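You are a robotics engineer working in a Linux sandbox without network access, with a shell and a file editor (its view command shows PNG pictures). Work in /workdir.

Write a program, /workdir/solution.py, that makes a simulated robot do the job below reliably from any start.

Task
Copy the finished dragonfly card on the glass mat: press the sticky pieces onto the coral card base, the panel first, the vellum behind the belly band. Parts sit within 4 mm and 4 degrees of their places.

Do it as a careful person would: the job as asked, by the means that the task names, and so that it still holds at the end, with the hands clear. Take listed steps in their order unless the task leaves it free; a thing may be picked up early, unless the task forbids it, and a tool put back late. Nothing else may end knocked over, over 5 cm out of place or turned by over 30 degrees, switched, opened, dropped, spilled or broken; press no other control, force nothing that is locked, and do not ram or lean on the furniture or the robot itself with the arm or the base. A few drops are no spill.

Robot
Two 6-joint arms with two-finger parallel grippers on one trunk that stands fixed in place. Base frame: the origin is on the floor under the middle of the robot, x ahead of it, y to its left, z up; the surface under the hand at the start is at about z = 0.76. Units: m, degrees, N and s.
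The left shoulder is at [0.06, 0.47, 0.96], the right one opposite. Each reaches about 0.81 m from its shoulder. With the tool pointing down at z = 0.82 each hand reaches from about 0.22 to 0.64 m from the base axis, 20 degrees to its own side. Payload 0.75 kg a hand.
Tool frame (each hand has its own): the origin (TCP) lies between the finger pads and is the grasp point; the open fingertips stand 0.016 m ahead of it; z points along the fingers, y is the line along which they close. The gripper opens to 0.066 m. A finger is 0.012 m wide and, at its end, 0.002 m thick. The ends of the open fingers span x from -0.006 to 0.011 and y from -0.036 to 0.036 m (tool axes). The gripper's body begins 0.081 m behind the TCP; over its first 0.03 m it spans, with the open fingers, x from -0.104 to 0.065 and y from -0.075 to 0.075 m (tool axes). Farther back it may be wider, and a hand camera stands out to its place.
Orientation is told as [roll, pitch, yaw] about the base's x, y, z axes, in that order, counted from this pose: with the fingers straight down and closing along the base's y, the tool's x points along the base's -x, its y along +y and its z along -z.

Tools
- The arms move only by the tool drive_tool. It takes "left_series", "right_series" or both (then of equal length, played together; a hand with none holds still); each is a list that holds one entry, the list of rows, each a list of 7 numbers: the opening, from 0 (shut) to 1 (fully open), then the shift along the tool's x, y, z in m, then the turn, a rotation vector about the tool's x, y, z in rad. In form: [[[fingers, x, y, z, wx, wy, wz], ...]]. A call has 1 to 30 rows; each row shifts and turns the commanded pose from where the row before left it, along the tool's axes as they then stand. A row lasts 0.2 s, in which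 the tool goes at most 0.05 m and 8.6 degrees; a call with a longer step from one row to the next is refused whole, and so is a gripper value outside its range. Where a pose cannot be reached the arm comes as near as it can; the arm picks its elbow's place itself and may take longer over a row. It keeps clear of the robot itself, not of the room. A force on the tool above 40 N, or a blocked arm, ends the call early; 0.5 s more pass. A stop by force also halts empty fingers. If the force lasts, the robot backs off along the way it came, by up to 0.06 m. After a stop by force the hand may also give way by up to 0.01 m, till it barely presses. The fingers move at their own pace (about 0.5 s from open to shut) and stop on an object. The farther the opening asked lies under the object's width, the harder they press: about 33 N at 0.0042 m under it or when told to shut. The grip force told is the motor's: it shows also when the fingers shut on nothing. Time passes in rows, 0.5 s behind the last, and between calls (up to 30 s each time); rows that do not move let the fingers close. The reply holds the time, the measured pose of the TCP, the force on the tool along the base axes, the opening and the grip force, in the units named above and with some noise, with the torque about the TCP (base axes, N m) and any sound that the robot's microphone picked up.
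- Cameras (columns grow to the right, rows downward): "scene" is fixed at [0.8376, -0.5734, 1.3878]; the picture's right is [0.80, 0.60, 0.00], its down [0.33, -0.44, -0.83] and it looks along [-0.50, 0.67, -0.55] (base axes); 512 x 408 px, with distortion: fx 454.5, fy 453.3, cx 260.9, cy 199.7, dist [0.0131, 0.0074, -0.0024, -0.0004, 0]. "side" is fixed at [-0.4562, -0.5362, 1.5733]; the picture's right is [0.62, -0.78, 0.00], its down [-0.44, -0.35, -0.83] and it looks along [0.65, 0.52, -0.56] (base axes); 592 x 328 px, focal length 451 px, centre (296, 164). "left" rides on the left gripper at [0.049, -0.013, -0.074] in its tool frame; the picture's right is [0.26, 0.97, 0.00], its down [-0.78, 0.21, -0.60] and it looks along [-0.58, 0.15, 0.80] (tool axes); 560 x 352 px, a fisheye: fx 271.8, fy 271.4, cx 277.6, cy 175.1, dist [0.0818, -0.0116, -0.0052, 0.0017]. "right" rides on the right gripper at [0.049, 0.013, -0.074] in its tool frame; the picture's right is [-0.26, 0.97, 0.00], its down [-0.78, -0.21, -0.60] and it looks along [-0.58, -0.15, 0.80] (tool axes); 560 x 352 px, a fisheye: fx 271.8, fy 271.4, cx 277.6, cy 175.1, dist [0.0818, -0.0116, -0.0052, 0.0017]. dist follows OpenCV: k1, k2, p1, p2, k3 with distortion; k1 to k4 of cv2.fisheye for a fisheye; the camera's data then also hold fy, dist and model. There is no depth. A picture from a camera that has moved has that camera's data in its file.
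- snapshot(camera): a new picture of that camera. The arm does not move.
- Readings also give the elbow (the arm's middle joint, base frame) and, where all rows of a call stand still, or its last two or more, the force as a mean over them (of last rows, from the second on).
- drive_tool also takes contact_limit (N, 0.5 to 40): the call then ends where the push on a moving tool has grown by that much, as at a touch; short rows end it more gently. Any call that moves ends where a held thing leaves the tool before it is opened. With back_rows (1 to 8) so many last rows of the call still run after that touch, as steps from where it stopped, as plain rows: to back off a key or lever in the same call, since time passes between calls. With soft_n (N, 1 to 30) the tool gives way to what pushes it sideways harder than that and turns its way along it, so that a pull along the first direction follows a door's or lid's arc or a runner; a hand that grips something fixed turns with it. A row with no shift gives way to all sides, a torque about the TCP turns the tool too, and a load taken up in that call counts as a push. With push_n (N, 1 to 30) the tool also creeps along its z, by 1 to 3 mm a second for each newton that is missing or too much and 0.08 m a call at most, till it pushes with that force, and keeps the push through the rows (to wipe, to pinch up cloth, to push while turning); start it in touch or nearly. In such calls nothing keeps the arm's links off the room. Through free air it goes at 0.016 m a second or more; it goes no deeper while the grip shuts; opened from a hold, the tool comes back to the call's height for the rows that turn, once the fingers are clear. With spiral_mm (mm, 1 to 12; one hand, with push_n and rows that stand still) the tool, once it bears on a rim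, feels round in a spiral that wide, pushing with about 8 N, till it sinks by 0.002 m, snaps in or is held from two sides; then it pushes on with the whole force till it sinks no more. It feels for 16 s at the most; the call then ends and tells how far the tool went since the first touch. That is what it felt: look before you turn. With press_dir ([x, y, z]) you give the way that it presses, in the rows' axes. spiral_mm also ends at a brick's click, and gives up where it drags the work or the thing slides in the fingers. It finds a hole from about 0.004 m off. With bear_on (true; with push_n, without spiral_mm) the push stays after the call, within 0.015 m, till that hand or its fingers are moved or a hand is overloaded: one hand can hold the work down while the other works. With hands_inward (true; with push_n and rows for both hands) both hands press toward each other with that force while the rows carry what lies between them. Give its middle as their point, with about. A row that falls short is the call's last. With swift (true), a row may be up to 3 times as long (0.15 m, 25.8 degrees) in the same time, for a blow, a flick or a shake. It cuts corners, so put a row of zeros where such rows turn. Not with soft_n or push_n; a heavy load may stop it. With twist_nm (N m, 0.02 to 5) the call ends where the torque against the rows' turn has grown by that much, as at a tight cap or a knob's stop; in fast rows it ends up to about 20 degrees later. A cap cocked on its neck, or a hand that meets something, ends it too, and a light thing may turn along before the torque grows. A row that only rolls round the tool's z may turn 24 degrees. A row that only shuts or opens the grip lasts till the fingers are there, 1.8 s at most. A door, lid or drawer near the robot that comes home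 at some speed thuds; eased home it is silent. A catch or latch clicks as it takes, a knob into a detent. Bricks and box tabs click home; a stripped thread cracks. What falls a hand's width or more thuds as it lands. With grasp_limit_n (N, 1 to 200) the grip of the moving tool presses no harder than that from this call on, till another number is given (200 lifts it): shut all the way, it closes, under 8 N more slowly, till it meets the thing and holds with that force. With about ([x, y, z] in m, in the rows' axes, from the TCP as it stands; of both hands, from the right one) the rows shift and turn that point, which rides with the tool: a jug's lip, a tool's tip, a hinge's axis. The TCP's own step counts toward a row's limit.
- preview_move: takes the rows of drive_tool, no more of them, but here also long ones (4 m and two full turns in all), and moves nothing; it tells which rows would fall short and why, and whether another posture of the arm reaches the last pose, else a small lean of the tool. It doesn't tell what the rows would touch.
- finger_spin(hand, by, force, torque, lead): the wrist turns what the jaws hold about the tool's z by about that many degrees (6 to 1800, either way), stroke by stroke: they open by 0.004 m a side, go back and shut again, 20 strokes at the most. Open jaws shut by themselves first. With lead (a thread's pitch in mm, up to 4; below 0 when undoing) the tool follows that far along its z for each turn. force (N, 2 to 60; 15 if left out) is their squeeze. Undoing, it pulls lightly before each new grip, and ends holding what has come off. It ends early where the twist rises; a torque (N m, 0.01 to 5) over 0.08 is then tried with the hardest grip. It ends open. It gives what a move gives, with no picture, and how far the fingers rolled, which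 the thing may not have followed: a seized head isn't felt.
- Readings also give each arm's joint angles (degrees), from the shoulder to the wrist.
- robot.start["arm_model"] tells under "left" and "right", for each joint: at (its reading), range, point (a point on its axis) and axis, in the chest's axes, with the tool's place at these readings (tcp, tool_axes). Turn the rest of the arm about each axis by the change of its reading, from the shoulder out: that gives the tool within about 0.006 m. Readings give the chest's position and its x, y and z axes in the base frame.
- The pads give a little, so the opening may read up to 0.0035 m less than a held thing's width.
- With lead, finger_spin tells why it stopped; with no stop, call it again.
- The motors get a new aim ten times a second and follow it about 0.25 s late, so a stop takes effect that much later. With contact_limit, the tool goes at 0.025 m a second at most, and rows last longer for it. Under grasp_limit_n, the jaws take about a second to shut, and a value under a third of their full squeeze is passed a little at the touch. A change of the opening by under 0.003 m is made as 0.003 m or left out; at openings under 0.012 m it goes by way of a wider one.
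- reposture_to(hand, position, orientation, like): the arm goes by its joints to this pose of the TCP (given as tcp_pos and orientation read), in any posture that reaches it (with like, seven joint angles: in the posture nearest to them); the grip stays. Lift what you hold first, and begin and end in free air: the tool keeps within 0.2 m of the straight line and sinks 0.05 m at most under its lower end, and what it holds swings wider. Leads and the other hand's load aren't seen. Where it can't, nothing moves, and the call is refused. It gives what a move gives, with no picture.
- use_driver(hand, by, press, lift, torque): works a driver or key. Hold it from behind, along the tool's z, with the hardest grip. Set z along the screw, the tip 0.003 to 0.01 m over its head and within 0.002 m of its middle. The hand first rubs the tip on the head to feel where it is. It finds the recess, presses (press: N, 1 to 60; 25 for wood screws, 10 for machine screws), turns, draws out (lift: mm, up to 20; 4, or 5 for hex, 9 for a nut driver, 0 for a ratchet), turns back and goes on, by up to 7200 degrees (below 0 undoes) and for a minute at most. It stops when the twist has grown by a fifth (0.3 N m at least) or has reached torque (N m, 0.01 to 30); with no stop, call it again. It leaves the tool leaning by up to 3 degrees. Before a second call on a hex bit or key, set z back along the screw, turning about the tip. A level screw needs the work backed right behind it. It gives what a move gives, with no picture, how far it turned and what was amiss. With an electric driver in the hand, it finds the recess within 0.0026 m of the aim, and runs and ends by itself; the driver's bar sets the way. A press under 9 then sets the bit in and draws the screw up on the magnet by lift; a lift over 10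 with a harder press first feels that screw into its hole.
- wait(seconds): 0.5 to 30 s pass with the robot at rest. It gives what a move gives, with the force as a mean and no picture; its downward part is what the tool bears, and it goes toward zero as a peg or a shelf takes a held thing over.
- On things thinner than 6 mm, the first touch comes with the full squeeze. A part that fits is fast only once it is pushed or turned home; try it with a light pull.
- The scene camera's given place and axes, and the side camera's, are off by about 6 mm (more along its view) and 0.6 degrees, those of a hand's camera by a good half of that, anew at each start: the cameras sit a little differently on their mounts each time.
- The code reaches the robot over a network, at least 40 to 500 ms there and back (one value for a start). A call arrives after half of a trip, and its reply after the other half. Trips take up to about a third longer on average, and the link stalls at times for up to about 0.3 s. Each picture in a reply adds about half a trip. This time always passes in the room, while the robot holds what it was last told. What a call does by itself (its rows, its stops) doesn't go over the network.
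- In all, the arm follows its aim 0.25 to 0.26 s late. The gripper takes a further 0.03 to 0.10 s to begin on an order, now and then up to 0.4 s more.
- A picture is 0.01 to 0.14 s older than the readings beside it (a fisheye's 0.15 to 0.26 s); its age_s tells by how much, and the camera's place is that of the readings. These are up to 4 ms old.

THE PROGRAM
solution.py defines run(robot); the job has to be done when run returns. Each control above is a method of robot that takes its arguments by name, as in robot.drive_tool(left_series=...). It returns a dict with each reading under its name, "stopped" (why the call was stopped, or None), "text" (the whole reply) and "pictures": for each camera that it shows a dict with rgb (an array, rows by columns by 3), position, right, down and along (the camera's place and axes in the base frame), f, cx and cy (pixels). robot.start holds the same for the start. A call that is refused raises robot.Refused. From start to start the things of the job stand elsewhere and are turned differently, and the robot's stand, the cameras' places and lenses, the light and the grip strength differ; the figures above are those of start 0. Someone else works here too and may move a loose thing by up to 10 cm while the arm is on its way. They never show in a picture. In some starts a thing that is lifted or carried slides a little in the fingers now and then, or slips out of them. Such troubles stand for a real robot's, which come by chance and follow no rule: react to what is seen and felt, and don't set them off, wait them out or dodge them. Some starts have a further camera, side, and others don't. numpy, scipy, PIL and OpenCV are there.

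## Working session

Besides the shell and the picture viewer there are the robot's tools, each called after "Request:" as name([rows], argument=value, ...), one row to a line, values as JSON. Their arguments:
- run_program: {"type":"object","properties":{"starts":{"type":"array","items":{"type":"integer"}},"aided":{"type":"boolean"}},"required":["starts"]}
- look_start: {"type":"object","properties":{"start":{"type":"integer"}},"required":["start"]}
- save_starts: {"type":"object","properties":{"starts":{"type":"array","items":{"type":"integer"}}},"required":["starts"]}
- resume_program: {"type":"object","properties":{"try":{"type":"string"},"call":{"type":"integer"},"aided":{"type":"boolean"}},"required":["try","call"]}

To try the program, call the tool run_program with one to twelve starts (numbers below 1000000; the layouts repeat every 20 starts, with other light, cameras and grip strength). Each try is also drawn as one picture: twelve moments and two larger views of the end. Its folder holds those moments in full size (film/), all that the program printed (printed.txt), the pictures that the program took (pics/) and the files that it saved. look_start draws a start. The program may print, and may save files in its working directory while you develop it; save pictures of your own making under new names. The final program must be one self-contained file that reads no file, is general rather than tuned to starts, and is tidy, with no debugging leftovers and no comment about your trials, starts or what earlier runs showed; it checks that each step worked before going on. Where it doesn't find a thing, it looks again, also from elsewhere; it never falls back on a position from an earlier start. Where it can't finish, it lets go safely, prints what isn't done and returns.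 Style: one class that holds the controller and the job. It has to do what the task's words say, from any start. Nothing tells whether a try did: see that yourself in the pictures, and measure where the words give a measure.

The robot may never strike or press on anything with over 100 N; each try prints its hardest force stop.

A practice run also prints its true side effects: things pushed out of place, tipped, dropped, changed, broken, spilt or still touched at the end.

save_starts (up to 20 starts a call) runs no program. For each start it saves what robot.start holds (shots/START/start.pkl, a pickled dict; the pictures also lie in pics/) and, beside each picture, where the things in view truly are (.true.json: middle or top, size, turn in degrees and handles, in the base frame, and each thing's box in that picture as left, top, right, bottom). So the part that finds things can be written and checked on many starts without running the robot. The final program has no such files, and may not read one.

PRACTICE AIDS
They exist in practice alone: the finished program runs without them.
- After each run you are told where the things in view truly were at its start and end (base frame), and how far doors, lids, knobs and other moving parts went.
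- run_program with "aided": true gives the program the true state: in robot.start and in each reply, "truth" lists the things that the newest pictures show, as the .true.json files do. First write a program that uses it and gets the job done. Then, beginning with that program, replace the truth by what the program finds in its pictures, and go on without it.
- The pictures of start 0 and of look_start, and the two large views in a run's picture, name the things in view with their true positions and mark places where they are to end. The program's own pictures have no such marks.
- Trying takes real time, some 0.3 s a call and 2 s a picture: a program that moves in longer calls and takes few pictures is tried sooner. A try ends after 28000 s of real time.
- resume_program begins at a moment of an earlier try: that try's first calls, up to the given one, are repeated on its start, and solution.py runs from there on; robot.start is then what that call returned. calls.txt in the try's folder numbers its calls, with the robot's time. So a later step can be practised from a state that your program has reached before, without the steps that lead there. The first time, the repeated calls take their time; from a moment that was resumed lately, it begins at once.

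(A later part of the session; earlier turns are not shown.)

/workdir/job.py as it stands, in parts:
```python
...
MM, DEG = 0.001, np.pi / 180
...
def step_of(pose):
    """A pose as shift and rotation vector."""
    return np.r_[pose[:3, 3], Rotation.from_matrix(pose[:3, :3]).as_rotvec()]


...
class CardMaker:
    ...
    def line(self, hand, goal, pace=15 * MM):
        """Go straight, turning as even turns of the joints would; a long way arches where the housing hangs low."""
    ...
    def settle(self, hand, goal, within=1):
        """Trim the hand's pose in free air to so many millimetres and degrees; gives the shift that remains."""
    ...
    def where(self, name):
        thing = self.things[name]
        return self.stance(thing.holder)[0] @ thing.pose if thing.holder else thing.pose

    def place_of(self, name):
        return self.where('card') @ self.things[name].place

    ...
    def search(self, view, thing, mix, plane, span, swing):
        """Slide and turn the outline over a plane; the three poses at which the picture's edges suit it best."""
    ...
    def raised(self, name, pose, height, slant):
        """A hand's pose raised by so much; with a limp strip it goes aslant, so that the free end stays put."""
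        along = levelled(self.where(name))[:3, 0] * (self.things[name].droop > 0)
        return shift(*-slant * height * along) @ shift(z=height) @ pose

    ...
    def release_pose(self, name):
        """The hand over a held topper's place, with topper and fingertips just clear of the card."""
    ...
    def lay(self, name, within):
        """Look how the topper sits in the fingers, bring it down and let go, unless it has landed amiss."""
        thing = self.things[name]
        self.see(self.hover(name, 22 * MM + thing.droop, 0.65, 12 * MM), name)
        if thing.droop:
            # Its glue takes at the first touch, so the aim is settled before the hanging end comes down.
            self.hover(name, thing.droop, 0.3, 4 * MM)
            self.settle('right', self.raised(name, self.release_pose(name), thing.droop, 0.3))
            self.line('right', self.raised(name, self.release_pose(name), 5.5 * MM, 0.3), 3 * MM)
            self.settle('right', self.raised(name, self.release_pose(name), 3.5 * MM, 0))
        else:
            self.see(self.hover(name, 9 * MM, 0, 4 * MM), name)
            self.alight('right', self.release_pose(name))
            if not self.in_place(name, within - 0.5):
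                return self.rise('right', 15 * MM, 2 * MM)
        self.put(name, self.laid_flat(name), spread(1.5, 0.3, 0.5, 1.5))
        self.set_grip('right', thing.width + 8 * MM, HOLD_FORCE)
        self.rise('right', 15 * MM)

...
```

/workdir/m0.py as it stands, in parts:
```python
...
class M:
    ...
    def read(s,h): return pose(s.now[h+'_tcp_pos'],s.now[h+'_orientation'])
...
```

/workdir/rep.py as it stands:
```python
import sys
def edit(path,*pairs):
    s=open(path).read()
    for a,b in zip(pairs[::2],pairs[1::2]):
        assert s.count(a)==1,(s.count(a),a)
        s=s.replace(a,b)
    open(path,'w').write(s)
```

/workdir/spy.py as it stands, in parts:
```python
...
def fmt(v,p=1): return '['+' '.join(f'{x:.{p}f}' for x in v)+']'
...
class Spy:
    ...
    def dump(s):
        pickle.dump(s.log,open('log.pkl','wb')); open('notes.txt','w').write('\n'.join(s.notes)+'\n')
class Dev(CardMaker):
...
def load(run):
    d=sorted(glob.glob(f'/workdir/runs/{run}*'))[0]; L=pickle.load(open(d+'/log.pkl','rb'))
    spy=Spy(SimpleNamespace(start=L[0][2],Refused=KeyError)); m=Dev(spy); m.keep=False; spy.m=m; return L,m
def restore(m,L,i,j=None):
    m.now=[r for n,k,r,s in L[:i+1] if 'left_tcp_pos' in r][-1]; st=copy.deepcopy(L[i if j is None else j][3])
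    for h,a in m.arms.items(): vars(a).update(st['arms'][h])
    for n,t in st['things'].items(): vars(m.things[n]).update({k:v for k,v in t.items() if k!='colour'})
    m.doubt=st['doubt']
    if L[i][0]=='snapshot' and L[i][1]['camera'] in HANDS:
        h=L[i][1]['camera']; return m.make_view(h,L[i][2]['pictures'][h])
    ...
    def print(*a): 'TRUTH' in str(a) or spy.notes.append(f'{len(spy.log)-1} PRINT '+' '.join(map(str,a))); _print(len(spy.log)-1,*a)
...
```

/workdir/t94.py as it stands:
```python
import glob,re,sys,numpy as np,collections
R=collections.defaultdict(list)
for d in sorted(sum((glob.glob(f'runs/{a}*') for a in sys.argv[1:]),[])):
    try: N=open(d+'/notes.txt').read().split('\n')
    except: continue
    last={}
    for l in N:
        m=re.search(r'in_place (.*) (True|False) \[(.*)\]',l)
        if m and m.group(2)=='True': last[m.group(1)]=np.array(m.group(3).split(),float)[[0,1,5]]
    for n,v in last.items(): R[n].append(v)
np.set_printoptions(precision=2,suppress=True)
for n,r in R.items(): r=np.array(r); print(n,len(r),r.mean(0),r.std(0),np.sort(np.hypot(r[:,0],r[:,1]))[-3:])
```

```bash
cd /workdir; for s in 112 113 114 115 116 117 118 119 120 121 122 123; do echo $s $(grep "in_place panel" runs/060_start$s/notes.txt | tail -3 | sed 's/.*\[\(.*\)\]/\1/' | awk '{printf "(%s,%s,%s) ",$1,$2,$6}'); done; python t94.py 060; awk '$1>=95 && $1<=200' runs/060_start118/notes.txt | cut -c1-170
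```

```text
112 (0.6,1.7,-1.3) (0.7,1.8,-1.3) (0.5,1.7,-1.2)
113 (-0.4,0.2,0.7) (-0.4,0.1,0.6) (-0.4,0.2,0.6)
114 (-0.4,-0.6,-0.4) (-0.3,-0.7,-0.4) (-0.3,-0.6,-0.4)
115 (0.2,0.3,0.8) (0.2,0.3,0.8) (0.2,0.5,0.7)
116 (0.1,1.8,0.7) (0.2,1.8,0.8) (0.3,1.8,0.8)
117 (0.9,-0.4,0.7) (1.0,-0.4,0.7) (0.9,-0.4,0.6)
118 (2.3,-0.4,-1.3) (2.3,-0.4,-1.4) (2.2,-0.2,-1.5)
119 (-0.2,0.3,-0.7) (-0.2,0.3,-0.7) (-0.1,0.3,-0.7)
120 (0.7,0.8,0.9) (0.8,0.7,0.9) (0.8,0.6,0.9)
121 (-0.6,0.3,0.7) (-0.6,0.2,0.8) (-0.6,0.1,0.8)
122 (-0.1,-0.6,-0.6) (-0.1,-0.7,-0.6) (-0.1,-0.8,-0.5)
123 (-0.1,0.2,-0.1) (-0.1,0.2,-0.1) (-0.1,0.2,-0.1)
panel 12 [0.28 0.28 0.  ] [0.73 0.77 0.81] [1.77 1.82 2.21]
vellum 12 [-0.48 -0.61  0.  ] [1.27 0.99 0.27] [1.84 2.58 3.81]
band 12 [-0.32  0.2   0.22] [0.79 0.64 0.42] [1.2  1.35 2.43]
large dragonfly 12 [-0.1   0.07  0.14] [0.98 0.77 0.42] [1.68 1.82 1.84]
label 12 [-0.14  0.29 -0.03] [0.69 0.42 0.5 ] [1.02 1.03 1.36]
small dragonfly 12 [ 0.03 -0.05  0.5 ] [0.66 0.77 0.33] [1.13 1.58 1.78]
butterfly 12 [ 0.09 -0.34  0.26] [0.63 0.86 0.42] [1.62 1.77 1.94]
96   alight 4 [-0.8 -0.0 0.1 0.2 0.5 0.3]
98   bear 8 [0.1 -0.6 -1.0 -0.6 -0.7 0.8] z 2.0 [-2.68, -0.87, 18.43]
103   grip r 66.0 -> 0.0655 0.0
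104   fit r card ok 1.00 [384.6 3.9 777.9 -0.0 -0.0 -89.3] d [0.1 0.2 -0.0 -0.0 -0.0 -0.0] None
104   fit r panel ok 1.00 [384.2 1.6 780.4 0.1 -0.1 -90.7] d [0.1 0.1 0.1 0.0 -0.1 -0.1] None
104  in_place panel True [2.3 -0.4 0.5 0.1 -0.1 -1.4]
104 survey right board t=204
106   fit r board ok 1.00 [396.4 -264.3 768.0 0.0 -0.0 -89.7] d [0.2 2.4 -0.0 0.0 -0.0 0.3] None
106 attach vellum t=209
106 find_topper vellum t=209
108   fit r vellum ok 1.00 [321.8 -265.7 783.2 -0.1 -0.0 -89.9] d [1.1 0.4 1.0 -0.1 -0.0 -0.1] None
108  in_place vellum False [270.4 -22.7 2.8 -0.0 -0.0 -0.5]
108 pick vellum t=212
109   grip r 43.0 -> 0.0434 0.0
111   fit r vellum ok 1.00 [321.9 -265.9 783.2 -0.1 -0.1 -89.7] d [0.1 0.1 0.0 -0.0 -0.1 0.1] None
116   alight 5 [-0.1 -0.4 -0.4 -0.1 -0.2 -0.1]
116   settle 0 [-0.1 -0.4 -0.4 -0.1 -0.2 -0.1] 0.6
117   grip r 0.0 -> 0.0269 3.9
118   grip r 0.0 -> 0.0266 8.9
121 lay vellum t=247
123   fit r card ok 1.00 [385.2 5.3 777.9 -0.0 0.0 -89.2] d [0.1 -0.3 0.0 -0.0 -0.0 0.1] None
123   fit r vellum ok 0.84 [342.2 52.3 863.1 -0.2 -0.6 -89.4] d [-0.0 -0.0 -0.1 -0.0 -0.0 -0.1] None
125   fit r card ok 0.96 [386.0 4.9 777.9 0.0 -0.0 -89.3] d [0.3 0.8 -0.0 0.0 -0.0 -0.1] None
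126   settle 1 [0.1 -0.1 0.3 -0.1 -0.1 0.2] 0.4
133   settle 6 [1.3 0.3 0.8 0.1 -0.1 -0.3] 1.6
134   grip r 35.0 -> 0.0347 0.1
135 find_topper vellum t=277
138   grip r 66.0 -> 0.0658 0.0
139   fit r card ok 0.98 [385.2 5.3 777.9 0.0 0.0 -89.0] d [-0.4 -0.8 -0.0 0.0 0.0 0.3] None
139   fit r vellum ok 1.00 [343.2 1.8 780.6 -0.4 0.0 -89.5] d [2.8 -0.3 0.2 -0.4 0.0 0.0] None
139  in_place vellum True [3.4 1.9 0.2 -0.4 0.0 -0.6]
139 press vellum t=282
140   grip r 0.0 -> 0.0 10.0
147   alight 6 [1.6 -0.0 0.3 0.2 0.0 0.1]
149   bear 8 [0.2 -0.5 -0.7 -0.6 -0.8 1.0] z 3.1 [-3.9, -2.67, 18.21]
158   alight 6 [0.7 -0.7 -0.5 -0.3 0.3 -0.3]
160   bear 8 [0.9 -0.2 -0.2 -0.4 -1.1 0.8] z 2.8 [0.61, 3.62, 16.97]
167   alight 4 [1.2 -0.5 0.2 -0.2 0.0 0.1]
169   bear 8 [0.2 -0.5 -0.9 -0.4 -0.7 0.7] z 2.8 [0.95, 2.72, 20.06]
177   alight 5 [1.8 0.2 -0.1 0.2 -0.1 -0.1]
179   bear 8 [0.7 -1.0 -0.5 -0.4 -0.7 0.6] z 2.9 [0.18, 3.3, 19.0]
188   alight 6 [-0.1 0.3 0.1 -0.2 0.3 -0.1]
190   bear 8 [-0.2 -0.9 -0.6 -0.8 -0.9 1.1] z 3.0 [-0.8, 0.72, 17.56]
195   grip r 66.0 -> 0.0661 0.1
196   fit r card ok 0.98 [385.1 5.3 777.9 0.0 0.0 -88.9] d [0.6 -0.2 -0.0 0.0 0.0 0.1] None
196   fit r vellum ok 1.00 [343.1 1.2 780.5 -0.6 -0.0 -89.5] d [0.5 -0.0 -0.1 -0.1 -0.1 -0.0] None
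196  in_place vellum True [3.3 1.9 0.1 -0.6 -0.0 -0.6]
196 attach band t=390
196 find_topper band t=390
198   fit r band ok 1.00 [378.1 -264.7 783.0 -0.0 0.0 -90.0] d [0.6 0.5 0.5 -0.0 0.0 -0.4] None
198  in_place band False [269.9 31.9 1.9 -0.0 0.0 -1.1]
198 pick band t=395
199   grip r 42.5 -> 0.0431 0.1
```

```bash
cd /workdir; cat > t95.py <<'E'
import glob,re,sys,numpy as np,collections
R=collections.defaultdict(list)
for d in sorted(sum((glob.glob(f'runs/{a}*') for a in sys.argv[1:]),[])):
    N=open(d+'/notes.txt').read().split('\n'); step=None
    for i,l in enumerate(N):
        m=re.search(r'\d (pick|lay|pick_panel|aim_panel) ?(.*) t=',l)
        if m: step=m.group(1)+' '+m.group(2)
        m=re.search(r'settle (\d+) \[(.*)\] (.*)',l)
        if m:
            v=np.array(m.group(2).split(),float); R[step].append(np.r_[int(m.group(1)),v[:3],float(m.group(3))])
            if step.startswith('pick ') and int(m.group(1))>0: print(d[5:],step,N[i-1].strip(),'|',l.strip())
np.set_printoptions(precision=2,suppress=True)
for n,r in R.items(): r=np.array(r); print(n,len(r),r.mean(0),r.std(0),r.max(0))
E
python t95.py 060
```

```text
060_start112 pick _panel 22   fit l panel ok 0.98 [355.7 229.9 800.0 -0.0 -0.0 -90.5] d [-0.7 -0.7 -0.0 -0.0 -0.0 0.1] None | 24   settle 2 [-0.1 0.6 -0.4 -0.2 0.1 0.1] 0.7
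060_start112 pick _panel 24   settle 2 [-0.1 0.6 -0.4 -0.2 0.1 0.1] 0.7 | 26   settle 2 [-0.2 -0.3 0.9 -0.2 -0.1 -0.2] 0.9
060_start112 pick small dragonfly 385   alight 8 [-1.3 -0.1 -1.3 0.1 0.4 0.2] | 386   settle 1 [0.2 0.3 -1.3 -0.1 0.1 -0.1] 1.3
060_start113 pick _panel 22   fit l panel ok 1.00 [371.0 195.4 800.0 -0.0 0.0 -89.7] d [0.6 0.7 0.0 0.0 0.0 -0.1] None | 24   settle 2 [-0.6 0.5 0.1 -0.1 0.2 0.2] 0.8
060_start113 pick _panel 24   settle 2 [-0.6 0.5 0.1 -0.1 0.2 0.2] 0.8 | 26   settle 2 [0.6 -0.1 0.4 -0.1 -0.1 -0.1] 0.7
060_start113 pick butterfly 400   alight 9 [-1.6 1.1 0.4 0.7 0.6 -0.2] | 401   settle 1 [0.2 1.4 0.7 0.3 -0.1 0.0] 1.6
060_start114 pick _panel 22   fit l panel ok 1.00 [385.2 208.7 800.0 0.0 -0.0 -90.1] d [0.3 0.1 0.0 0.0 0.0 0.1] None | 23   settle 1 [0.4 0.3 0.2 -0.1 0.1 0.2] 0.5
060_start114 pick _panel 23   settle 1 [0.4 0.3 0.2 -0.1 0.1 0.2] 0.5 | 26   settle 3 [0.3 -0.2 -0.4 -0.0 -0.2 0.1] 0.5
060_start114 pick vellum 112   alight 4 [1.6 0.6 0.1 0.2 -0.1 -0.3] | 113   settle 1 [0.9 -0.3 -0.2 0.1 -0.1 -0.2] 1.0
060_start114 pick butterfly 422   alight 11 [-0.1 2.4 -0.8 0.7 0.1 0.9] | 423   settle 1 [0.5 0.0 -0.8 0.1 0.1 0.1] 1.0
060_start115 pick _panel 22   fit l panel ok 1.00 [374.6 323.9 800.0 0.0 0.0 -94.5] d [0.2 0.1 -0.0 0.0 0.0 0.1] None | 24   settle 2 [-0.1 -0.8 -0.6 -0.2 0.1 0.1] 1.0
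060_start115 pick _panel 24   settle 2 [-0.1 -0.8 -0.6 -0.2 0.1 0.1] 1.0 | 25   settle 1 [-0.2 0.2 -0.5 -0.2 0.0 0.1] 0.5
060_start115 pick small dragonfly 357   alight 5 [-1.0 0.0 -1.9 -0.2 0.3 -0.3] | 359   settle 2 [-0.0 1.0 0.3 0.1 -0.1 -0.0] 1.1
060_start115 pick butterfly 405   alight 7 [1.6 1.3 0.3 0.0 -0.5 -0.6] | 406   settle 1 [0.1 1.1 1.1 0.0 -0.3 0.3] 1.6
060_start116 pick _panel 22   fit l panel ok 1.00 [359.4 218.7 800.0 0.0 0.0 -94.4] d [-0.2 1.2 0.0 0.0 0.0 -0.1] None | 25   settle 3 [-0.2 -0.2 -0.4 -0.1 0.0 -0.0] 0.5
060_start116 pick _panel 25   settle 3 [-0.2 -0.2 -0.4 -0.1 0.0 -0.0] 0.5 | 26   settle 1 [-0.0 -0.1 -0.1 -0.3 0.2 0.0] 0.1
060_start117 pick _panel 22   fit l panel ok 1.00 [366.2 272.0 800.0 0.0 0.0 -89.5] d [0.2 0.5 0.0 0.0 0.0 -0.0] None | 25   settle 3 [-0.2 0.7 -0.2 0.1 0.2 0.1] 0.7
060_start117 pick _panel 25   settle 3 [-0.2 0.7 -0.2 0.1 0.2 0.1] 0.7 | 26   settle 1 [-0.6 0.1 -0.6 -0.0 0.3 0.0] 0.9
060_start118 pick _panel 22   fit l panel ok 1.00 [367.0 236.9 800.0 0.0 0.0 -101.7] d [-0.0 0.2 -0.0 0.0 0.0 -0.0] None | 24   settle 2 [0.3 0.5 -0.0 -0.0 -0.0 0.0] 0.6
060_start118 pick _panel 24   settle 2 [0.3 0.5 -0.0 -0.0 -0.0 0.0] 0.6 | 26   settle 2 [-0.5 -0.1 0.0 -0.1 0.1 -0.1] 0.5
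060_start118 pick large dragonfly 274   alight 7 [-0.6 -2.2 0.2 0.0 0.4 -0.3] | 275   settle 1 [-0.4 0.2 0.2 0.1 0.1 0.1] 0.5
060_start119 pick _panel 22   fit l panel ok 1.00 [354.5 298.3 800.0 0.0 0.0 -87.5] d [0.1 0.2 0.0 0.0 0.0 0.0] None | 24   settle 2 [0.6 0.5 -0.1 -0.2 -0.2 0.1] 0.8
060_start119 pick _panel 24   settle 2 [0.6 0.5 -0.1 -0.2 -0.2 0.1] 0.8 | 27   settle 3 [0.7 -0.4 0.5 -0.0 -0.2 -0.2] 0.9
060_start119 pick small dragonfly 352   alight 6 [-1.5 -0.7 -1.6 -0.5 0.5 0.8] | 354   settle 2 [1.3 0.2 1.0 0.3 -0.2 0.2] 1.7
060_start119 pick butterfly 400   alight 9 [-1.6 1.1 0.1 0.2 0.4 -0.2] | 401   settle 1 [-1.6 0.1 -0.4 -0.1 0.2 0.3] 1.6
060_start120 pick _panel 22   fit l panel ok 1.00 [378.8 280.2 800.1 -0.0 0.0 -90.3] d [0.2 0.4 0.0 0.0 0.0 -0.0] None | 27   settle 5 [0.1 0.4 0.1 -0.1 0.2 0.4] 0.4
060_start120 pick _panel 27   settle 5 [0.1 0.4 0.1 -0.1 0.2 0.4] 0.4 | 31   settle 4 [0.4 0.0 -0.5 0.1 -0.1 -0.1] 0.6
060_start120 pick vellum 122   alight 8 [-0.9 2.3 -1.3 0.1 -0.5 0.5] | 124   settle 2 [-0.3 1.0 -0.8 0.1 -0.1 -0.1] 1.3
060_start120 pick band 220   alight 7 [-1.2 -2.2 -1.7 -0.3 0.6 -0.5] | 221   settle 1 [-0.5 -1.1 -1.2 -0.2 0.1 0.0] 1.7
060_start120 pick large dragonfly 284   alight 8 [1.6 -1.1 -0.0 -0.2 0.8 -0.5] | 285   settle 1 [-0.4 0.2 0.9 0.3 0.3 0.2] 0.9
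060_start120 pick label 337   alight 7 [-2.4 -0.9 -0.6 -0.4 -0.1 0.0] | 339   settle 2 [-0.8 -1.0 -0.5 0.0 0.0 -0.0] 1.4
060_start121 pick _panel 22   fit l panel ok 1.00 [378.2 291.5 800.0 -0.0 -0.0 -82.3] d [0.1 0.6 0.0 -0.0 -0.0 -0.1] None | 25   settle 3 [-0.6 -0.2 0.4 -0.2 0.3 -0.1] 0.8
060_start121 pick _panel 25   settle 3 [-0.6 -0.2 0.4 -0.2 0.3 -0.1] 0.8 | 27   settle 2 [-0.2 -0.7 -0.7 0.2 0.0 -0.2] 1.0
060_start121 pick large dragonfly 285   alight 8 [0.6 -2.3 -0.5 -0.5 -0.6 -0.4] | 286   settle 1 [0.3 -1.4 -0.8 -0.0 0.0 -0.2] 1.7
060_start122 pick _panel 22   fit l panel ok 0.98 [349.6 207.2 800.0 0.0 0.0 -92.5] d [0.2 0.5 -0.0 0.0 0.0 -0.0] None | 24   settle 2 [0.7 -0.4 0.1 -0.2 -0.4 -0.1] 0.9
060_start122 pick _panel 24   settle 2 [0.7 -0.4 0.1 -0.2 -0.4 -0.1] 0.9 | 27   settle 3 [-0.7 -0.1 0.1 -0.0 0.0 -0.2] 0.7
060_start123 pick _panel 22   fit l panel ok 1.00 [364.9 218.1 800.0 -0.0 -0.0 -92.8] d [0.6 -0.1 0.0 0.0 0.0 0.1] None | 26   settle 4 [0.6 -0.1 0.1 -0.0 -0.0 0.2] 0.7
060_start123 pick _panel 26   settle 4 [0.6 -0.1 0.1 -0.0 -0.0 0.2] 0.7 | 27   settle 1 [0.3 0.4 -0.0 0.1 0.3 0.1] 0.5
060_start123 pick butterfly 442   alight 8 [2.4 0.3 0.2 0.2 -0.4 -0.2] | 443   settle 1 [-0.7 0.3 -0.9 -0.1 0.1 0.1] 1.2
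pick _panel 24 [ 2.33  0.03  0.02 -0.07  0.68] [1.03 0.44 0.4  0.39 0.21] [5.  0.7 0.7 0.9 1. ]
aim_panel  26 [1.5  0.17 0.12 0.05 0.73] [1.69 0.44 0.34 0.45 0.21] [5.  0.9 0.6 0.9 1. ]
pick vellum 12 [ 0.25  0.44 -0.3  -0.19  0.94] [0.6  0.45 0.6  0.38 0.37] [2.  1.2 1.  0.4 1.6]
lay vellum 24 [ 2.83 -0.05  0.1   0.05  0.82] [1.72 0.52 0.49 0.47 0.28] [6.  1.3 0.9 1.1 1.6]
pick band 12 [ 0.08  0.01 -0.27 -0.13  0.95] [0.28 0.54 0.64 0.52 0.37] [1.  0.8 1.1 0.5 1.7]
pick large dragonfly 12 [ 0.25  0.18 -0.62 -0.23  1.07] [0.43 0.4  0.57 0.59 0.37] [1.  0.7 0.2 0.9 1.7]
pick label 12 [ 0.17 -0.22 -0.29 -0.09  1.04] [0.55 0.75 0.58 0.29 0.29] [2.  1.2 0.7 0.4 1.5]
pick small dragonfly 13 [0.38 0.42 0.25 0.01 1.09] [0.74 0.66 0.39 0.68 0.31] [2.  1.3 1.  1.  1.7]
pick butterfly 12 [ 0.42 -0.24  0.23 -0.03  1.38] [0.49 0.82 0.89 0.61 0.33] [1.  0.7 1.5 1.1 1.7]
```

```bash
cd /workdir; cat > t96.py <<'E'
import glob,re,sys,numpy as np
rows=[]
for d in sorted(sum((glob.glob(f'runs/{a}*') for a in sys.argv[1:]),[])):
    try: N=open(d+'/notes.txt').read().split('\n')
    except: continue
    k=[i for i,l in enumerate(N) if 'lay vellum' in l]
    if not k: continue
    seg=N[k[0]:k[0]+16]
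    ip=[l for l in seg if 'in_place vellum' in l]
    if not ip: continue
    val=lambda l,j=0: np.array(re.findall(r'\[(.*?)\]',l)[j].split(),float)
    fv=[l for l in seg if 'fit r vellum ok' in l]; fc=[l for l in seg if 'fit r card ok' in l]; st=[l for l in seg if ' settle ' in l]
    print(d[5:].ljust(13),'miss',val(ip[0])[[0,1,5]],'held',val(fv[0])[2:],val(fv[0],1)[:3],'cardy',int(val(fc[0])[1]),'dc',val(fc[1],1)[:2],val(fc[2],1)[:2],*[(l.split()[2],val(l)[:3]) for l in st])
E
python t96.py 057 058 060 | cut -c1-260
```

```text
057_start18   miss [ 1.1 -2.   0.6] held [ 8.627e+02 -3.000e-01 -6.000e-01 -8.950e+01] [ 0.3 -0.1 -0.5] cardy 5 dc [0.2 0.3] [0.3 0.5]
057_start23   miss [ 0.1 -0.6 -0.3] held [ 8.605e+02 -2.000e-01 -9.000e-01 -9.060e+01] [-0.2 -0.2 -0.5] cardy 0 dc [-0.   0.2] [0.4 0.2]
057_start25   miss [-0.9 -0.3 -0.3] held [ 7.802e+02 -5.000e-01 -2.000e-01 -9.060e+01] [-0.1  0.1 -0.2] cardy 99 dc [ 0.1 -0. ] [0.4 0.1]
057_start29   miss [-0.3 -0.8  0.2] held [ 8.629e+02 -0.000e+00 -5.000e-01 -9.070e+01] [-0.   0.1 -0.3] cardy 101 dc [-0.2  0.5] [0.4 0.1]
057_start3    miss [-0.5  0.4  0. ] held [ 8.594e+02 -4.000e-01 -8.000e-01 -9.040e+01] [ 0.4  0.1 -0.2] cardy 0 dc [-0.1  0.1] [ 0.6 -0.4]
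057_start47   miss [-0.5 -0.5  0.3] held [ 8.577e+02 -3.000e-01 -1.000e+00 -9.010e+01] [0.4 0.  0. ] cardy 49 dc [0.3 0.1] [0.5 0.4]
057_start48   miss [ 0.1 -0.8 -0.3] held [ 8.604e+02 -2.000e-01 -7.000e-01 -9.010e+01] [-0.1 -0.5 -0.4] cardy -48 dc [-0.   0.2] [0.5 0.3]
057_start49   miss [-1.3 -1.5  0.3] held [ 8.69e+02  6.00e-01 -2.00e-01 -9.06e+01] [-0.3 -0.2 -0.3] cardy 101 dc [0.1 0.2] [0.7 0.5]
057_start50   miss [ 1.  -1.2 -0. ] held [ 8.611e+02 -6.000e-01 -1.000e-01 -9.060e+01] [-0.2  0.  -0.5] cardy -101 dc [0.9 0.3] [0.  0.3]
057_start51   miss [-0.6 -0.9  0.2] held [ 8.636e+02 -3.000e-01 -6.000e-01 -9.060e+01] [ 0.7  0.1 -0.2] cardy 52 dc [0.4 0.1] [0.3 0.3]
057_start52   miss [-0.4 -0.5  0.4] held [ 8.676e+02  0.000e+00  2.000e-01 -9.060e+01] [ 0.   0.  -0.6] cardy 3 dc [0.4 0.6] [ 0.2 -0. ]
057_start53   miss [-0.8  0.2  0.1] held [ 8.586e+02 -5.000e-01 -1.000e+00 -9.090e+01] [-0.2  0.  -0.2] cardy 0 dc [0.3 0.1] [ 0.3 -0.3]
058_start3    miss [ 2.4  1.2 -0.2] held [ 7.804e+02 -2.000e-01  1.000e-01 -9.100e+01] [ 1.   0.  -0.1] cardy 0 dc [-0.5  0.4] [ 0.4 -0.5]
058_start49   miss [-0.7 -0.2  0.2] held [ 8.577e+02 -2.000e-01 -9.000e-01 -9.020e+01] [-0.4 -0.2 -0.1] cardy 100 dc [0.1 0. ] [ 0.5 -0.2]
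058_start50   miss [-0.8 -1.2  0.1] held [ 8.623e+02 -4.000e-01 -6.000e-01 -9.090e+01] [-0.1  0.1 -0.2] cardy -101 dc [0.3 0.4] [0.5 0.3]
058_start54   miss [0.1 0.9 0.2] held [ 8.643e+02  1.000e-01 -6.000e-01 -9.050e+01] [-0.1 -0.2 -0.3] cardy 0 dc [0.1 0.3] [ 0.4 -0.4]
058_start55   miss [ 1.2 -0.   0. ] held [ 8.614e+02 -2.000e-01 -3.000e-01 -9.070e+01] [-0.2  0.  -0.4] cardy 98 dc [0.2 0.1] [0.3 0. ]
058_start56   miss [-1.5 -1.5  0.1] held [ 8.63e+02 -0.00e+00 -4.00e-01 -9.01e+01] [-0.2 -0.2 -0.2] cardy 1 dc [0.6 0.5] [0.6 0.2]
058_start57   miss [ 0.2 -0.2 -0. ] held [ 8.667e+02  3.000e-01 -2.000e-01 -9.060e+01] [-0.7  0.  -0.6] cardy 100 dc [0.3 0.4] [ 0.7 -0.6]
058_start58   miss [ 0.2 -1.2  0.4] held [ 8.623e+02 -2.000e-01 -2.000e-01 -8.950e+01] [-0.5 -0.1 -0.6] cardy 5 dc [0.1 0.1] [0.6 0.4]
058_start59   miss [-0.6 -0.4  0.3] held [ 8.564e+02 -4.000e-01 -1.200e+00 -9.160e+01] [-0.3 -0.  -0.2] cardy 98 dc [ 0.2 -0. ] [ 0.2 -0.2]
058_start61   miss [ 0.2  0.1 -0.1] held [ 8.576e+02 -1.000e-01 -9.000e-01 -8.930e+01] [-0.1 -0.2 -0.3] cardy 106 dc [-0.3  0. ] [0.2 0.4]
058_start62   miss [ 2.   0.  -0.2] held [ 8.656e+02  1.000e-01 -4.000e-01 -9.090e+01] [-0.1 -0.1 -0.2] cardy -2 dc [0.  0.4] [-0.  0.]
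058_start63   miss [-0.1 -2.4  0. ] held [ 8.588e+02 -4.000e-01 -6.000e-01 -9.060e+01] [ 0.1 -0.1 -0.4] cardy 1 dc [0.6 0.5] [-0.3  0.2]
060_start112  miss [-1.3 -0.9  0.2] held [ 8.646e+02 -1.000e-01 -2.000e-01 -9.020e+01] [-0.6 -0.2 -0.5] cardy 4 dc [0.2 0.2] [ 0.8 -0. ] ('5', array([ 0.2, -0.2,  0.4])) ('2', array([-0.2,  0.7,  0.7]))
060_start113  miss [-0.7 -1.5 -0. ] held [ 8.619e+02 -0.000e+00 -8.000e-01 -9.020e+01] [-0.2 -0.1 -0.2] cardy 0 dc [0.2 0.2] [0.3 0.1] ('1', array([-0.1, -0.1, -0.5])) ('1', array([-0.8, -0.1, -0.3]))
060_start114  miss [-0.4 -0.2 -0.2] held [ 8.636e+02 -1.000e-01 -4.000e-01 -9.050e+01] [-0.1 -0.1 -0.3] cardy 0 dc [-0.1  0.4] [ 0.3 -0.2] ('3', array([-0.3,  0.8,  0.2])) ('2', array([-0.6,  0.2,  0.4]))
060_start115  miss [-1.1  0.2  0. ] held [ 8.629e+02 -2.000e-01 -3.000e-01 -9.070e+01] [-0.3 -0.2 -0.4] cardy 98 dc [-0.2  0.5] [ 0.2 -0.1] ('1', array([ 0.4, -0.8, -0.1])) ('1', array([ 0.4,  0.9, -0.1]))
060_start116  miss [-0.7 -1.2  0.1] held [ 8.654e+02 -1.000e-01  1.000e-01 -9.050e+01] [-0.2 -0.1 -0.7] cardy 0 dc [0.2 0.4] [0.8 0.1] ('4', array([ 0.2,  0.1, -0.4])) ('1', array([-0.2, -0.1, -0.5]))
060_start117  miss [ 0.1 -1.5  0.2] held [ 8.604e+02 -2.000e-01 -8.000e-01 -8.980e+01] [ 0.1 -0.2  0. ] cardy 101 dc [0.5 0.2] [0.4 0.1] ('3', array([0.4, 0.5, 0.5])) ('4', array([-0.8, -0.3, -0.4]))
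060_start118  miss [ 3.4  1.9 -0.6] held [ 8.631e+02 -2.000e-01 -6.000e-01 -8.940e+01] [-0.  -0.  -0.1] cardy 5 dc [0.3 0.8] [-0.4 -0.8] ('1', array([ 0.1, -0.1,  0.3])) ('6', array([1.3, 0.3, 0.8]))
060_start119  miss [-0.7 -0.8 -0.3] held [ 8.619e+02 -0.000e+00 -2.000e-01 -9.040e+01] [-0.2 -0.3 -0.7] cardy 97 dc [-0.   0.2] [0.6 0.2] ('3', array([-0.7, -0.4, -0. ])) ('3', array([-0.5, -0.5, -0.7]))
060_start120  miss [-0.5 -0.6  0.1] held [ 8.641e+02  1.000e-01 -6.000e-01 -9.040e+01] [-0.4 -0.2 -0.2] cardy 99 dc [-0.4 -0.3] [0.4 0.8] ('6', array([0.3, 0.7, 1.1])) ('5', array([0.6, 0.1, 0.5]))
060_start121  miss [0.4 0.  0. ] held [ 8.581e+02 -5.000e-01 -6.000e-01 -8.840e+01] [-0.4 -0.2 -0.3] cardy 106 dc [-0.1  0.1] [0.1 0.6] ('6', array([-0.6,  0.4, -0.7])) ('2', array([ 0.5, -0.2, -0.2]))
060_start122  miss [-1.5 -0.9  0.2] held [ 8.558e+02 -5.000e-01 -9.000e-01 -9.130e+01] [-0.4  0.1 -0.4] cardy -2 dc [0.2 0.1] [0.3 0.3] ('3', array([0.2, 0.4, 0.2])) ('1', array([-0.5,  0.8, -0.2]))
060_start123  miss [-1.3 -2.1  0.5] held [ 8.598e+02 -1.000e-01 -1.000e-01 -9.120e+01] [-1.1 -0.  -0.9] cardy 1 dc [-0.2  0.3] [0.4 0.5] ('1', array([ 0.1, -0.9,  0.2])) ('3', array([-0.6,  0.2,  0.1]))
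```

```bash
cd /workdir; cat > t97.py <<'E'
exec(open('job.py').read()); exec(open('spy.py').read())
import re
for d in sorted(sum((glob.glob(f'runs/{a}*') for a in sys.argv[1:]),[])):
    try: N=open(d+'/notes.txt').read().split('\n')
    except: continue
    k=[i for i,l in enumerate(N) if 'lay vellum' in l]
    if not k: continue
    seg=N[k[0]:k[0]+16]; ip=[l for l in seg if 'in_place vellum' in l]
    if not ip: continue
    a=int([l for l in seg if 'fit r card ok' in l][1].split()[0]); b=int([l for l in seg if 'grip r 35' in l][0].split()[0])
    L,m=load(d[5:]); out=[]
    for i in range(a+1,b+1):
        if 'right_tcp_pos' not in L[i][2]: continue
        restore(m,L,i,a+1); v=step_of(inv(m.place_of('vellum'))@m.where('vellum')); out.append(fmt(v[:3]/MM))
    print(d[5:].ljust(13),fmt(np.array(re.search(r'\[(.*)\]',ip[0]).group(1).split(),float)[[0,1,5]]),'|',' '.join(out))
E
python t97.py 060 058_start3 058_start62 058_start55 058_start63 057_start18 | cut -c1-260
```

```text
057_start18   [1.1 -2.0 0.6] | [-17.3 0.9 67.0] [-17.5 0.0 64.8] [-16.6 1.0 64.7] [-16.7 -1.1 64.3] [0.3 -1.0 12.0] [0.1 -1.0 10.0] [-0.5 -1.1 13.2] [-0.1 -0.9 11.4] [-0.4 -0.3 11.9]
058_start3    [2.4 1.2 -0.2] | [-17.1 0.0 63.5] [-16.9 0.6 64.6] [0.3 1.4 12.3] [0.6 1.3 10.8] [-0.8 0.7 11.6] [1.0 0.6 11.1] [0.5 0.9 12.1] [0.4 0.8 11.8] [1.6 0.7 11.1] [0.3 -1.4 11.6]
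058_start55   [1.2 -0.0 0.0] | [-15.2 -0.8 63.9] [-17.5 -0.5 65.1] [-17.1 0.1 65.0] [0.2 1.2 13.6] [-0.1 0.0 10.0] [-0.7 0.1 10.7] [-0.4 0.4 13.2] [-0.3 0.0 13.2] [-0.1 0.1 12.4] [-0.0 0.4 12.3]
058_start62   [2.0 0.0 -0.2] | [-16.4 -0.6 64.4] [-1.9 -1.0 11.0] [-1.3 -1.3 12.2] [-0.6 -1.5 11.4] [-1.1 -1.4 11.7] [-0.4 -1.3 11.1] [-1.5 -0.5 12.0] [0.7 0.7 10.7] [0.5 0.6 11.1]
058_start63   [-0.1 -2.4 0.0] | [-16.3 0.8 65.0] [-16.3 -1.4 62.3] [-17.0 -0.6 64.5] [-1.1 -1.4 11.8] [-2.1 -1.1 12.5] [0.1 -1.5 9.7] [-1.3 -0.7 11.6] [-0.9 -0.7 11.5] [-0.3 -0.9 11.5] [1.1 2.4 12.2]
060_start112  [-1.3 -0.9 0.2] | [-15.5 0.0 63.4] [-17.7 -0.0 65.9] [-16.1 -0.9 64.2] [-17.6 0.3 66.6] [-16.3 0.2 65.1] [-1.5 -0.4 13.5] [-1.3 -0.5 15.9] [-0.7 -0.3 14.0] [-0.5 0.0 13.9]
060_start113  [-0.7 -1.5 -0.0] | [-16.4 -0.1 63.6] [-1.5 -0.5 13.7] [0.1 -0.8 12.4] [0.2 -0.7 12.4]
060_start114  [-0.4 -0.2 -0.2] | [-14.9 0.0 63.3] [-18.7 -0.8 65.1] [-17.3 -0.2 65.0] [-2.1 0.6 14.6] [-0.1 -0.5 14.2] [-0.2 -0.6 13.6] [-0.2 -0.6 13.6]
060_start115  [-1.1 0.2 0.0] | [-15.7 0.3 63.5] [-1.9 0.4 13.9] [-0.9 0.4 12.1] [-1.0 0.3 12.1]
060_start116  [-0.7 -1.2 0.1] | [-16.1 -1.2 63.0] [-16.9 0.3 65.8] [-15.3 -0.1 63.8] [-16.6 0.2 63.8] [-1.4 0.3 14.3] [0.1 -0.1 12.1] [0.9 0.3 11.5]
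060_start117  [0.1 -1.5 0.2] | [-15.9 1.2 67.5] [-15.3 -0.5 61.7] [-17.0 0.4 65.2] [-1.9 -0.9 15.4] [-0.6 -0.6 14.0] [0.1 -1.1 13.0] [0.9 -1.2 10.9] [0.3 -0.7 12.8] [0.1 -0.3 13.4]
060_start118  [3.4 1.9 -0.6] | [-16.4 -0.1 65.2] [-0.9 -1.8 12.8] [-1.0 -1.9 14.1] [-1.6 -1.0 12.9] [-1.1 -1.1 13.5] [2.2 2.1 13.6] [0.1 2.4 15.1] [-0.2 1.4 14.3] [-0.6 1.1 14.5]
060_start119  [-0.7 -0.8 -0.3] | [-15.1 0.4 60.9] [-18.5 0.6 65.4] [-16.1 -0.7 63.2] [-2.9 0.2 13.8] [-1.1 -0.1 13.5] [0.1 -0.3 10.7] [0.5 -0.4 11.0] [0.6 -0.6 10.9]
060_start120  [-0.5 -0.6 0.1] | [-17.8 -0.6 67.3] [-15.2 -0.2 61.6] [-16.9 0.5 67.0] [-16.0 -1.1 63.5] [-15.4 -0.9 63.6] [-17.2 0.2 66.1] [-1.5 -0.5 13.5] [-1.1 0.3 14.1] [-1.1 -0.2 15.1] [-1.3 0.1 15.9] [-1.4 0.8 14.6] [-0.1 0.6 13.9] [0.8 0.3 12.4]
060_start121  [0.4 0.0 0.0] | [-16.7 0.4 61.6] [-17.9 0.0 63.6] [-17.5 0.6 65.6] [-15.3 1.5 64.4] [-17.3 -0.7 64.1] [-16.9 -0.6 63.2] [-1.2 -0.3 15.1] [-1.2 0.6 12.9] [0.2 0.5 12.1] [0.6 0.3 11.8]
060_start122  [-1.5 -0.9 0.2] | [-15.6 -1.0 62.0] [-17.7 0.6 64.4] [-16.9 0.1 63.5] [-2.0 -0.5 13.7] [-0.8 -0.5 11.6] [-1.0 0.2 12.5]
060_start123  [-1.3 -2.1 0.5] | [-15.6 -0.0 63.9] [-1.7 -1.0 13.9] [-0.4 -1.2 12.8] [-1.1 -0.9 12.6] [-0.2 -0.7 12.3] [-0.6 -0.0 12.6]
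```

```bash
cd /workdir; cat > t98.py <<'E'
exec(open('job.py').read()); exec(open('spy.py').read())
import re
from multiprocessing import Pool
def one(d):
    try: N=open(d+'/notes.txt').read().split('\n')
    except: return
    k=[i for i,l in enumerate(N) if 'lay vellum' in l]
    if not k: return
    seg=N[k[0]:k[0]+16]; ip=[l for l in seg if 'in_place vellum' in l]
    if not ip: return
    a=int([l for l in seg if 'fit r card ok' in l][1].split()[0]); b=int([l for l in seg if 'grip r 35' in l][0].split()[0])
    L,m=load(d[5:]); out=[]
    for i in range(a-1,b+1):
        if 'right_tcp_pos' not in L[i][2] or L[i][0]=='snapshot': continue
        restore(m,L,i,a+1); v=step_of(inv(m.place_of('vellum'))@m.where('vellum')); out.append(np.r_[v[:3]/MM,v[3:]/DEG])
    return d[5:],np.array(re.search(r'\[(.*)\]',ip[0]).group(1).split(),float)[[0,1,5]],np.array(out)
R=[r for r in Pool(6).map(one,sorted(sum((glob.glob(f'runs/{a}*') for a in sys.argv[1:]),[]))) if r]
pickle.dump(R,open('vel.pkl','wb'))
E
timeout 550 python t98.py 055 057 058 060; python - <<'E'
import pickle,numpy as np
np.set_printoptions(precision=2,suppress=True,linewidth=200)
R=pickle.load(open('vel.pkl','rb')); X=[];Y=[]
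for n,miss,o in R:
    hi=o[o[:,2]>40]; lo=o[o[:,2]<=40][:-1]
    X.append([1,hi[-1,0]+16.5,lo[0,0],lo[:,0].max(),lo[-1,0],lo[:,2].min()-12,len(lo),hi[-1,1],lo[0,1],lo[:,1].mean(),lo[-1,1],hi[-1,5],hi[-1,4],hi[-1,3]]); Y.append(miss)
X=np.array(X);Y=np.array(Y); names='1 hx l0x maxx lastx minz n hy l0y meany lasty yaw pitch roll'.split()
print(len(X),Y.mean(0),Y.std(0))
for j in range(1,X.shape[1]): print(names[j],'mean %.2f sd %.2f'%(X[:,j].mean(),X[:,j].std()),'corr x %.2f y %.2f'%(np.corrcoef(X[:,j],Y[:,0])[0,1],np.corrcoef(X[:,j],Y[:,1])[0,1]))
for k,cols in ((0,[0,1,3,5]),(0,[0,1,2,3,4,5,6,12]),(1,[0,7,8,9,10,11,13])):
    b=np.linalg.lstsq(X[:,cols],Y[:,k],rcond=None)[0]; print([names[c] for c in cols],b,(Y[:,k]-X[:,cols]@b).std())
for n in (1,2,3,4,5,6,7): s=X[:,6]==n; print(n,s.sum(),Y[s,0],Y[s,1])
E
```

```text
47 [-0.12 -0.53  0.05] [1.06 0.86 0.24]
hx mean -0.01 sd 0.43 corr x -0.21 y 0.00
l0x mean -1.32 sd 0.86 corr x 0.24 y 0.07
maxx mean 0.13 sd 0.68 corr x 0.75 y 0.23
lastx mean -0.09 sd 0.48 corr x 0.53 y 0.17
minz mean -0.82 sd 1.27 corr x -0.10 y 0.21
n mean 3.57 sd 1.89 corr x 0.49 y 0.07
hy mean 0.00 sd 0.46 corr x -0.11 y 0.11
l0y mean -0.15 sd 0.74 corr x -0.08 y 0.37
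meany mean -0.17 sd 0.47 corr x 0.10 y 0.66
lasty mean -0.11 sd 0.58 corr x 0.50 y 0.73
yaw mean 0.01 sd 0.14 corr x -0.00 y -0.19
pitch mean 0.02 sd 0.14 corr x -0.00 y 0.06
roll mean 0.00 sd 0.12 corr x 0.04 y 0.21
['1', 'hx', 'maxx', 'minz'] [-0.18 -0.38  1.25  0.14] 0.6586611406251254
['1', 'hx', 'l0x', 'maxx', 'lastx', 'minz', 'n', 'pitch'] [ 0.27 -0.35  0.28  1.17  0.2   0.17 -0.01 -0.35] 0.6166080676114714
['1', 'hy', 'l0y', 'meany', 'lasty', 'yaw', 'roll'] [-0.3  -0.34  0.22  0.49  0.97 -0.48  0.41] 0.45220432400888877
1 5 [-0.9 -0.5 -0.4  0.1  0.2] [-0.3 -0.5 -0.5  0.9  0.1]
2 14 [-1.   0.3 -0.8  0.1 -0.3  0.1  1.  -1.5  0.2 -0.6 -0.7 -1.1 -0.7 -1.5] [-0.7  0.6 -0.1 -0.6 -0.8 -0.8 -1.2 -1.5 -1.2 -0.4 -1.5  0.2 -1.2 -0.9]
3 6 [-1.2 -0.8 -0.7 -1.3 -0.4  0.4] [ 0.4  0.2 -0.2 -0.9 -0.2  0. ]
4 8 [-0.5  0.   0.9 -1.6  1.1 -0.5 -0.7 -1.3] [-0.6 -0.8 -0.4 -0.9 -2.   0.4 -0.8 -2.1]
5 4 [ 1.4 -1.3 -0.8  0.1] [-0.7 -1.5 -1.2 -1.5]
6 5 [-0.6  1.2  0.2 -0.1 -0.5] [-0.9 -0.  -0.2 -2.4 -0.6]
7 5 [ 1.7 -0.3  2.4  2.   3.4] [ 0.9 -1.6  1.2  0.   1.9]
```

```bash
cd /workdir; python - <<'E'
from rep import edit
edit('job.py',
"""            # Its glue takes at the first touch, so the aim is settled before the hanging end comes down.
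""",
"""            # The aim is settled before the hanging end comes down, since fine trims after that would drag it.
""",
"""            self.line('right', self.raised(name, self.release_pose(name), 5.5 * MM, 0.3), 3 * MM)
            self.settle('right', self.raised(name, self.release_pose(name), 3.5 * MM, 0))
""",
"""            low = self.raised(name, self.release_pose(name), 4.5 * MM, 0.1)
            self.line('right', low, 3 * MM)
            self.settle('right', low, 2)
""")
E
for r in 054_start16 055_start23 055_start29 055_start32 056_start37 056_start41 057_start18 057_start23 057_start25 057_start3 057_start49 057_start50 058_start3 058_start62; do echo "== $r"; grep -v TRUTH runs/$r/printed.txt | cut -c1-110 | tail -4; done
```

```text
== 054_start16
           ~~~~~~~~~~~~^^
Refused: the controller broke the call off; the robot may have moved
== 055_start23
357 band: the band was not where it had been.
382 band: the fingers missed the band.
382 Stopped: the band could not be brought to its place. Not done: band, large dragonfly, label, small d
387 calls panel(2,2,1) vellu(-1,0,0) band(201,33,257) large(198,50,8) label(244,-33,8) small(237,52,8) butte(3
== 055_start29
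396 label: row 9 (right hand): the held thing left the tool.
511 511 FELL butterfly 0.08 T[0.329, -0.202, 0.77] -88.0 t0
572 The card is finished.
575 calls panel(0,1,1) vellu(0,-1,0) band(-2,0,0) large(-0,1,1) label(-0,1,0) small(0,-1,1) butte(-1,-1,2)
== 055_start32
394 394 FELL label 0.43 T[0.423, -0.173, 0.783] -86.0 t0
457 457 FELL small dragonfly 0.91 T[0.405, -0.053, 0.783] -88.0 t0
CUT OFF BY MY TIME GUARD
493 calls panel(1,0,0) vellu(-0,-1,1) band(-0,1,0) large(0,0,1) label(-0,1,0) small(0,0,0) butte(363,-112,8)
== 056_start37
CUT OFF BY MY TIME GUARD  F F
468 calls band z0.769 t0 @26 OK** | band z0.775 t6 @63 OK* | small z0.778 t34 @108 F FAILED not to be seen | l
== 056_start41
286 calls band z0.783 t0 @28 OK* | band z0.775 t6 @51 OK* | label z0.788 t0 @97 OK* | label z0.788 t0 @116 OK*
== 057_start18
281 Working on the large dragonfly: stopped in row 8 (right hand): the held thing left the tool; the commanded
487 The card is finished.
490 calls 997.6 s panel(1,0,0) vellu(1,-2,1) band(-2,1,0) large(0,1,0) label(1,1,0) small(2,1,2) butte(1,1,1)
== 057_start23
213 Working on the band: stopped in row 13 (right hand): the held thing left the tool; the commanded pose is n
469 The card is finished.
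472 calls 976.5 s panel(2,0,1) vellu(-0,0,0) band(-1,0,0) large(-1,-1,0) label(-0,-2,1) small(0,-1,0) butte(2,
== 057_start25
317 Working on the label: stopped in row 18 (right hand): the held thing left the tool; the commanded pose is 
CUT OFF BY MY TIME GUARD
400 calls 837.0 s panel(2,-1,-1) vellu(-1,0,0) band(-1,0,1) large(-2,-1,1) label(-0,1,0) small(0,-1,1) butte(3
== 057_start3
338 Working on the label: stopped in row 5 (right hand): the held thing left the tool; the commanded pose is n
375 Working on the small dragonfly: the fingers missed the small dragonfly.
398 Stopped: the small dragonfly is not to be seen. Not done: small dragonfly, butterfly.
403 calls 830.2 s panel(1,1,1) vellu(-1,1,0) band(-2,1,0) large(1,1,0) label(-0,-1,0) small(234,50,32) butte(3
== 057_start49
442 Working on the small dragonfly: the fingers missed the small dragonfly.
551 The card is finished.
554 calls 1212.9 s panel(1,1,-1) vellu(-1,-1,0) band(0,0,0) large(2,0,0) label(-0,0,0) small(-1,0,0) butte(-0,
== 057_start50
404 Working on the label: the label was not where it had been.
414 Working on the label: the label was not where it had been.
435 Stopped: the label is not to be seen. Not done: label, small dragonfly, butterfly.
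440 calls 904.8 s panel(1,0,0) vellu(1,-1,0) band(-1,1,0) large(-2,0,0) label(68,-12,0) small(290,42,-1) butte
== 058_start3
345 label: row 7 (right hand): the held thing left the tool.
369 369 FELL label 0.76 T[0.426, -0.093, 0.775] -88.0 t12
CUT OFF BY MY TIME GUARD
511 calls panel(0,-1,0) vellu(2,1,0) band(-2,1,0) large(-0,0,1) label(-1,-1,0) small(-1,-1,1) butte(-1,-1,0)
== 058_start62
489 butterfly: row 14 (right hand): the held thing left the tool.
508 butterfly: the fingers missed the butterfly.
564 The card is finished.
567 calls panel(1,0,-1) vellu(3,0,0) band(2,0,0) large(-0,-1,0) label(1,-1,0) small(1,-1,1) butte(1,-1,1)
```

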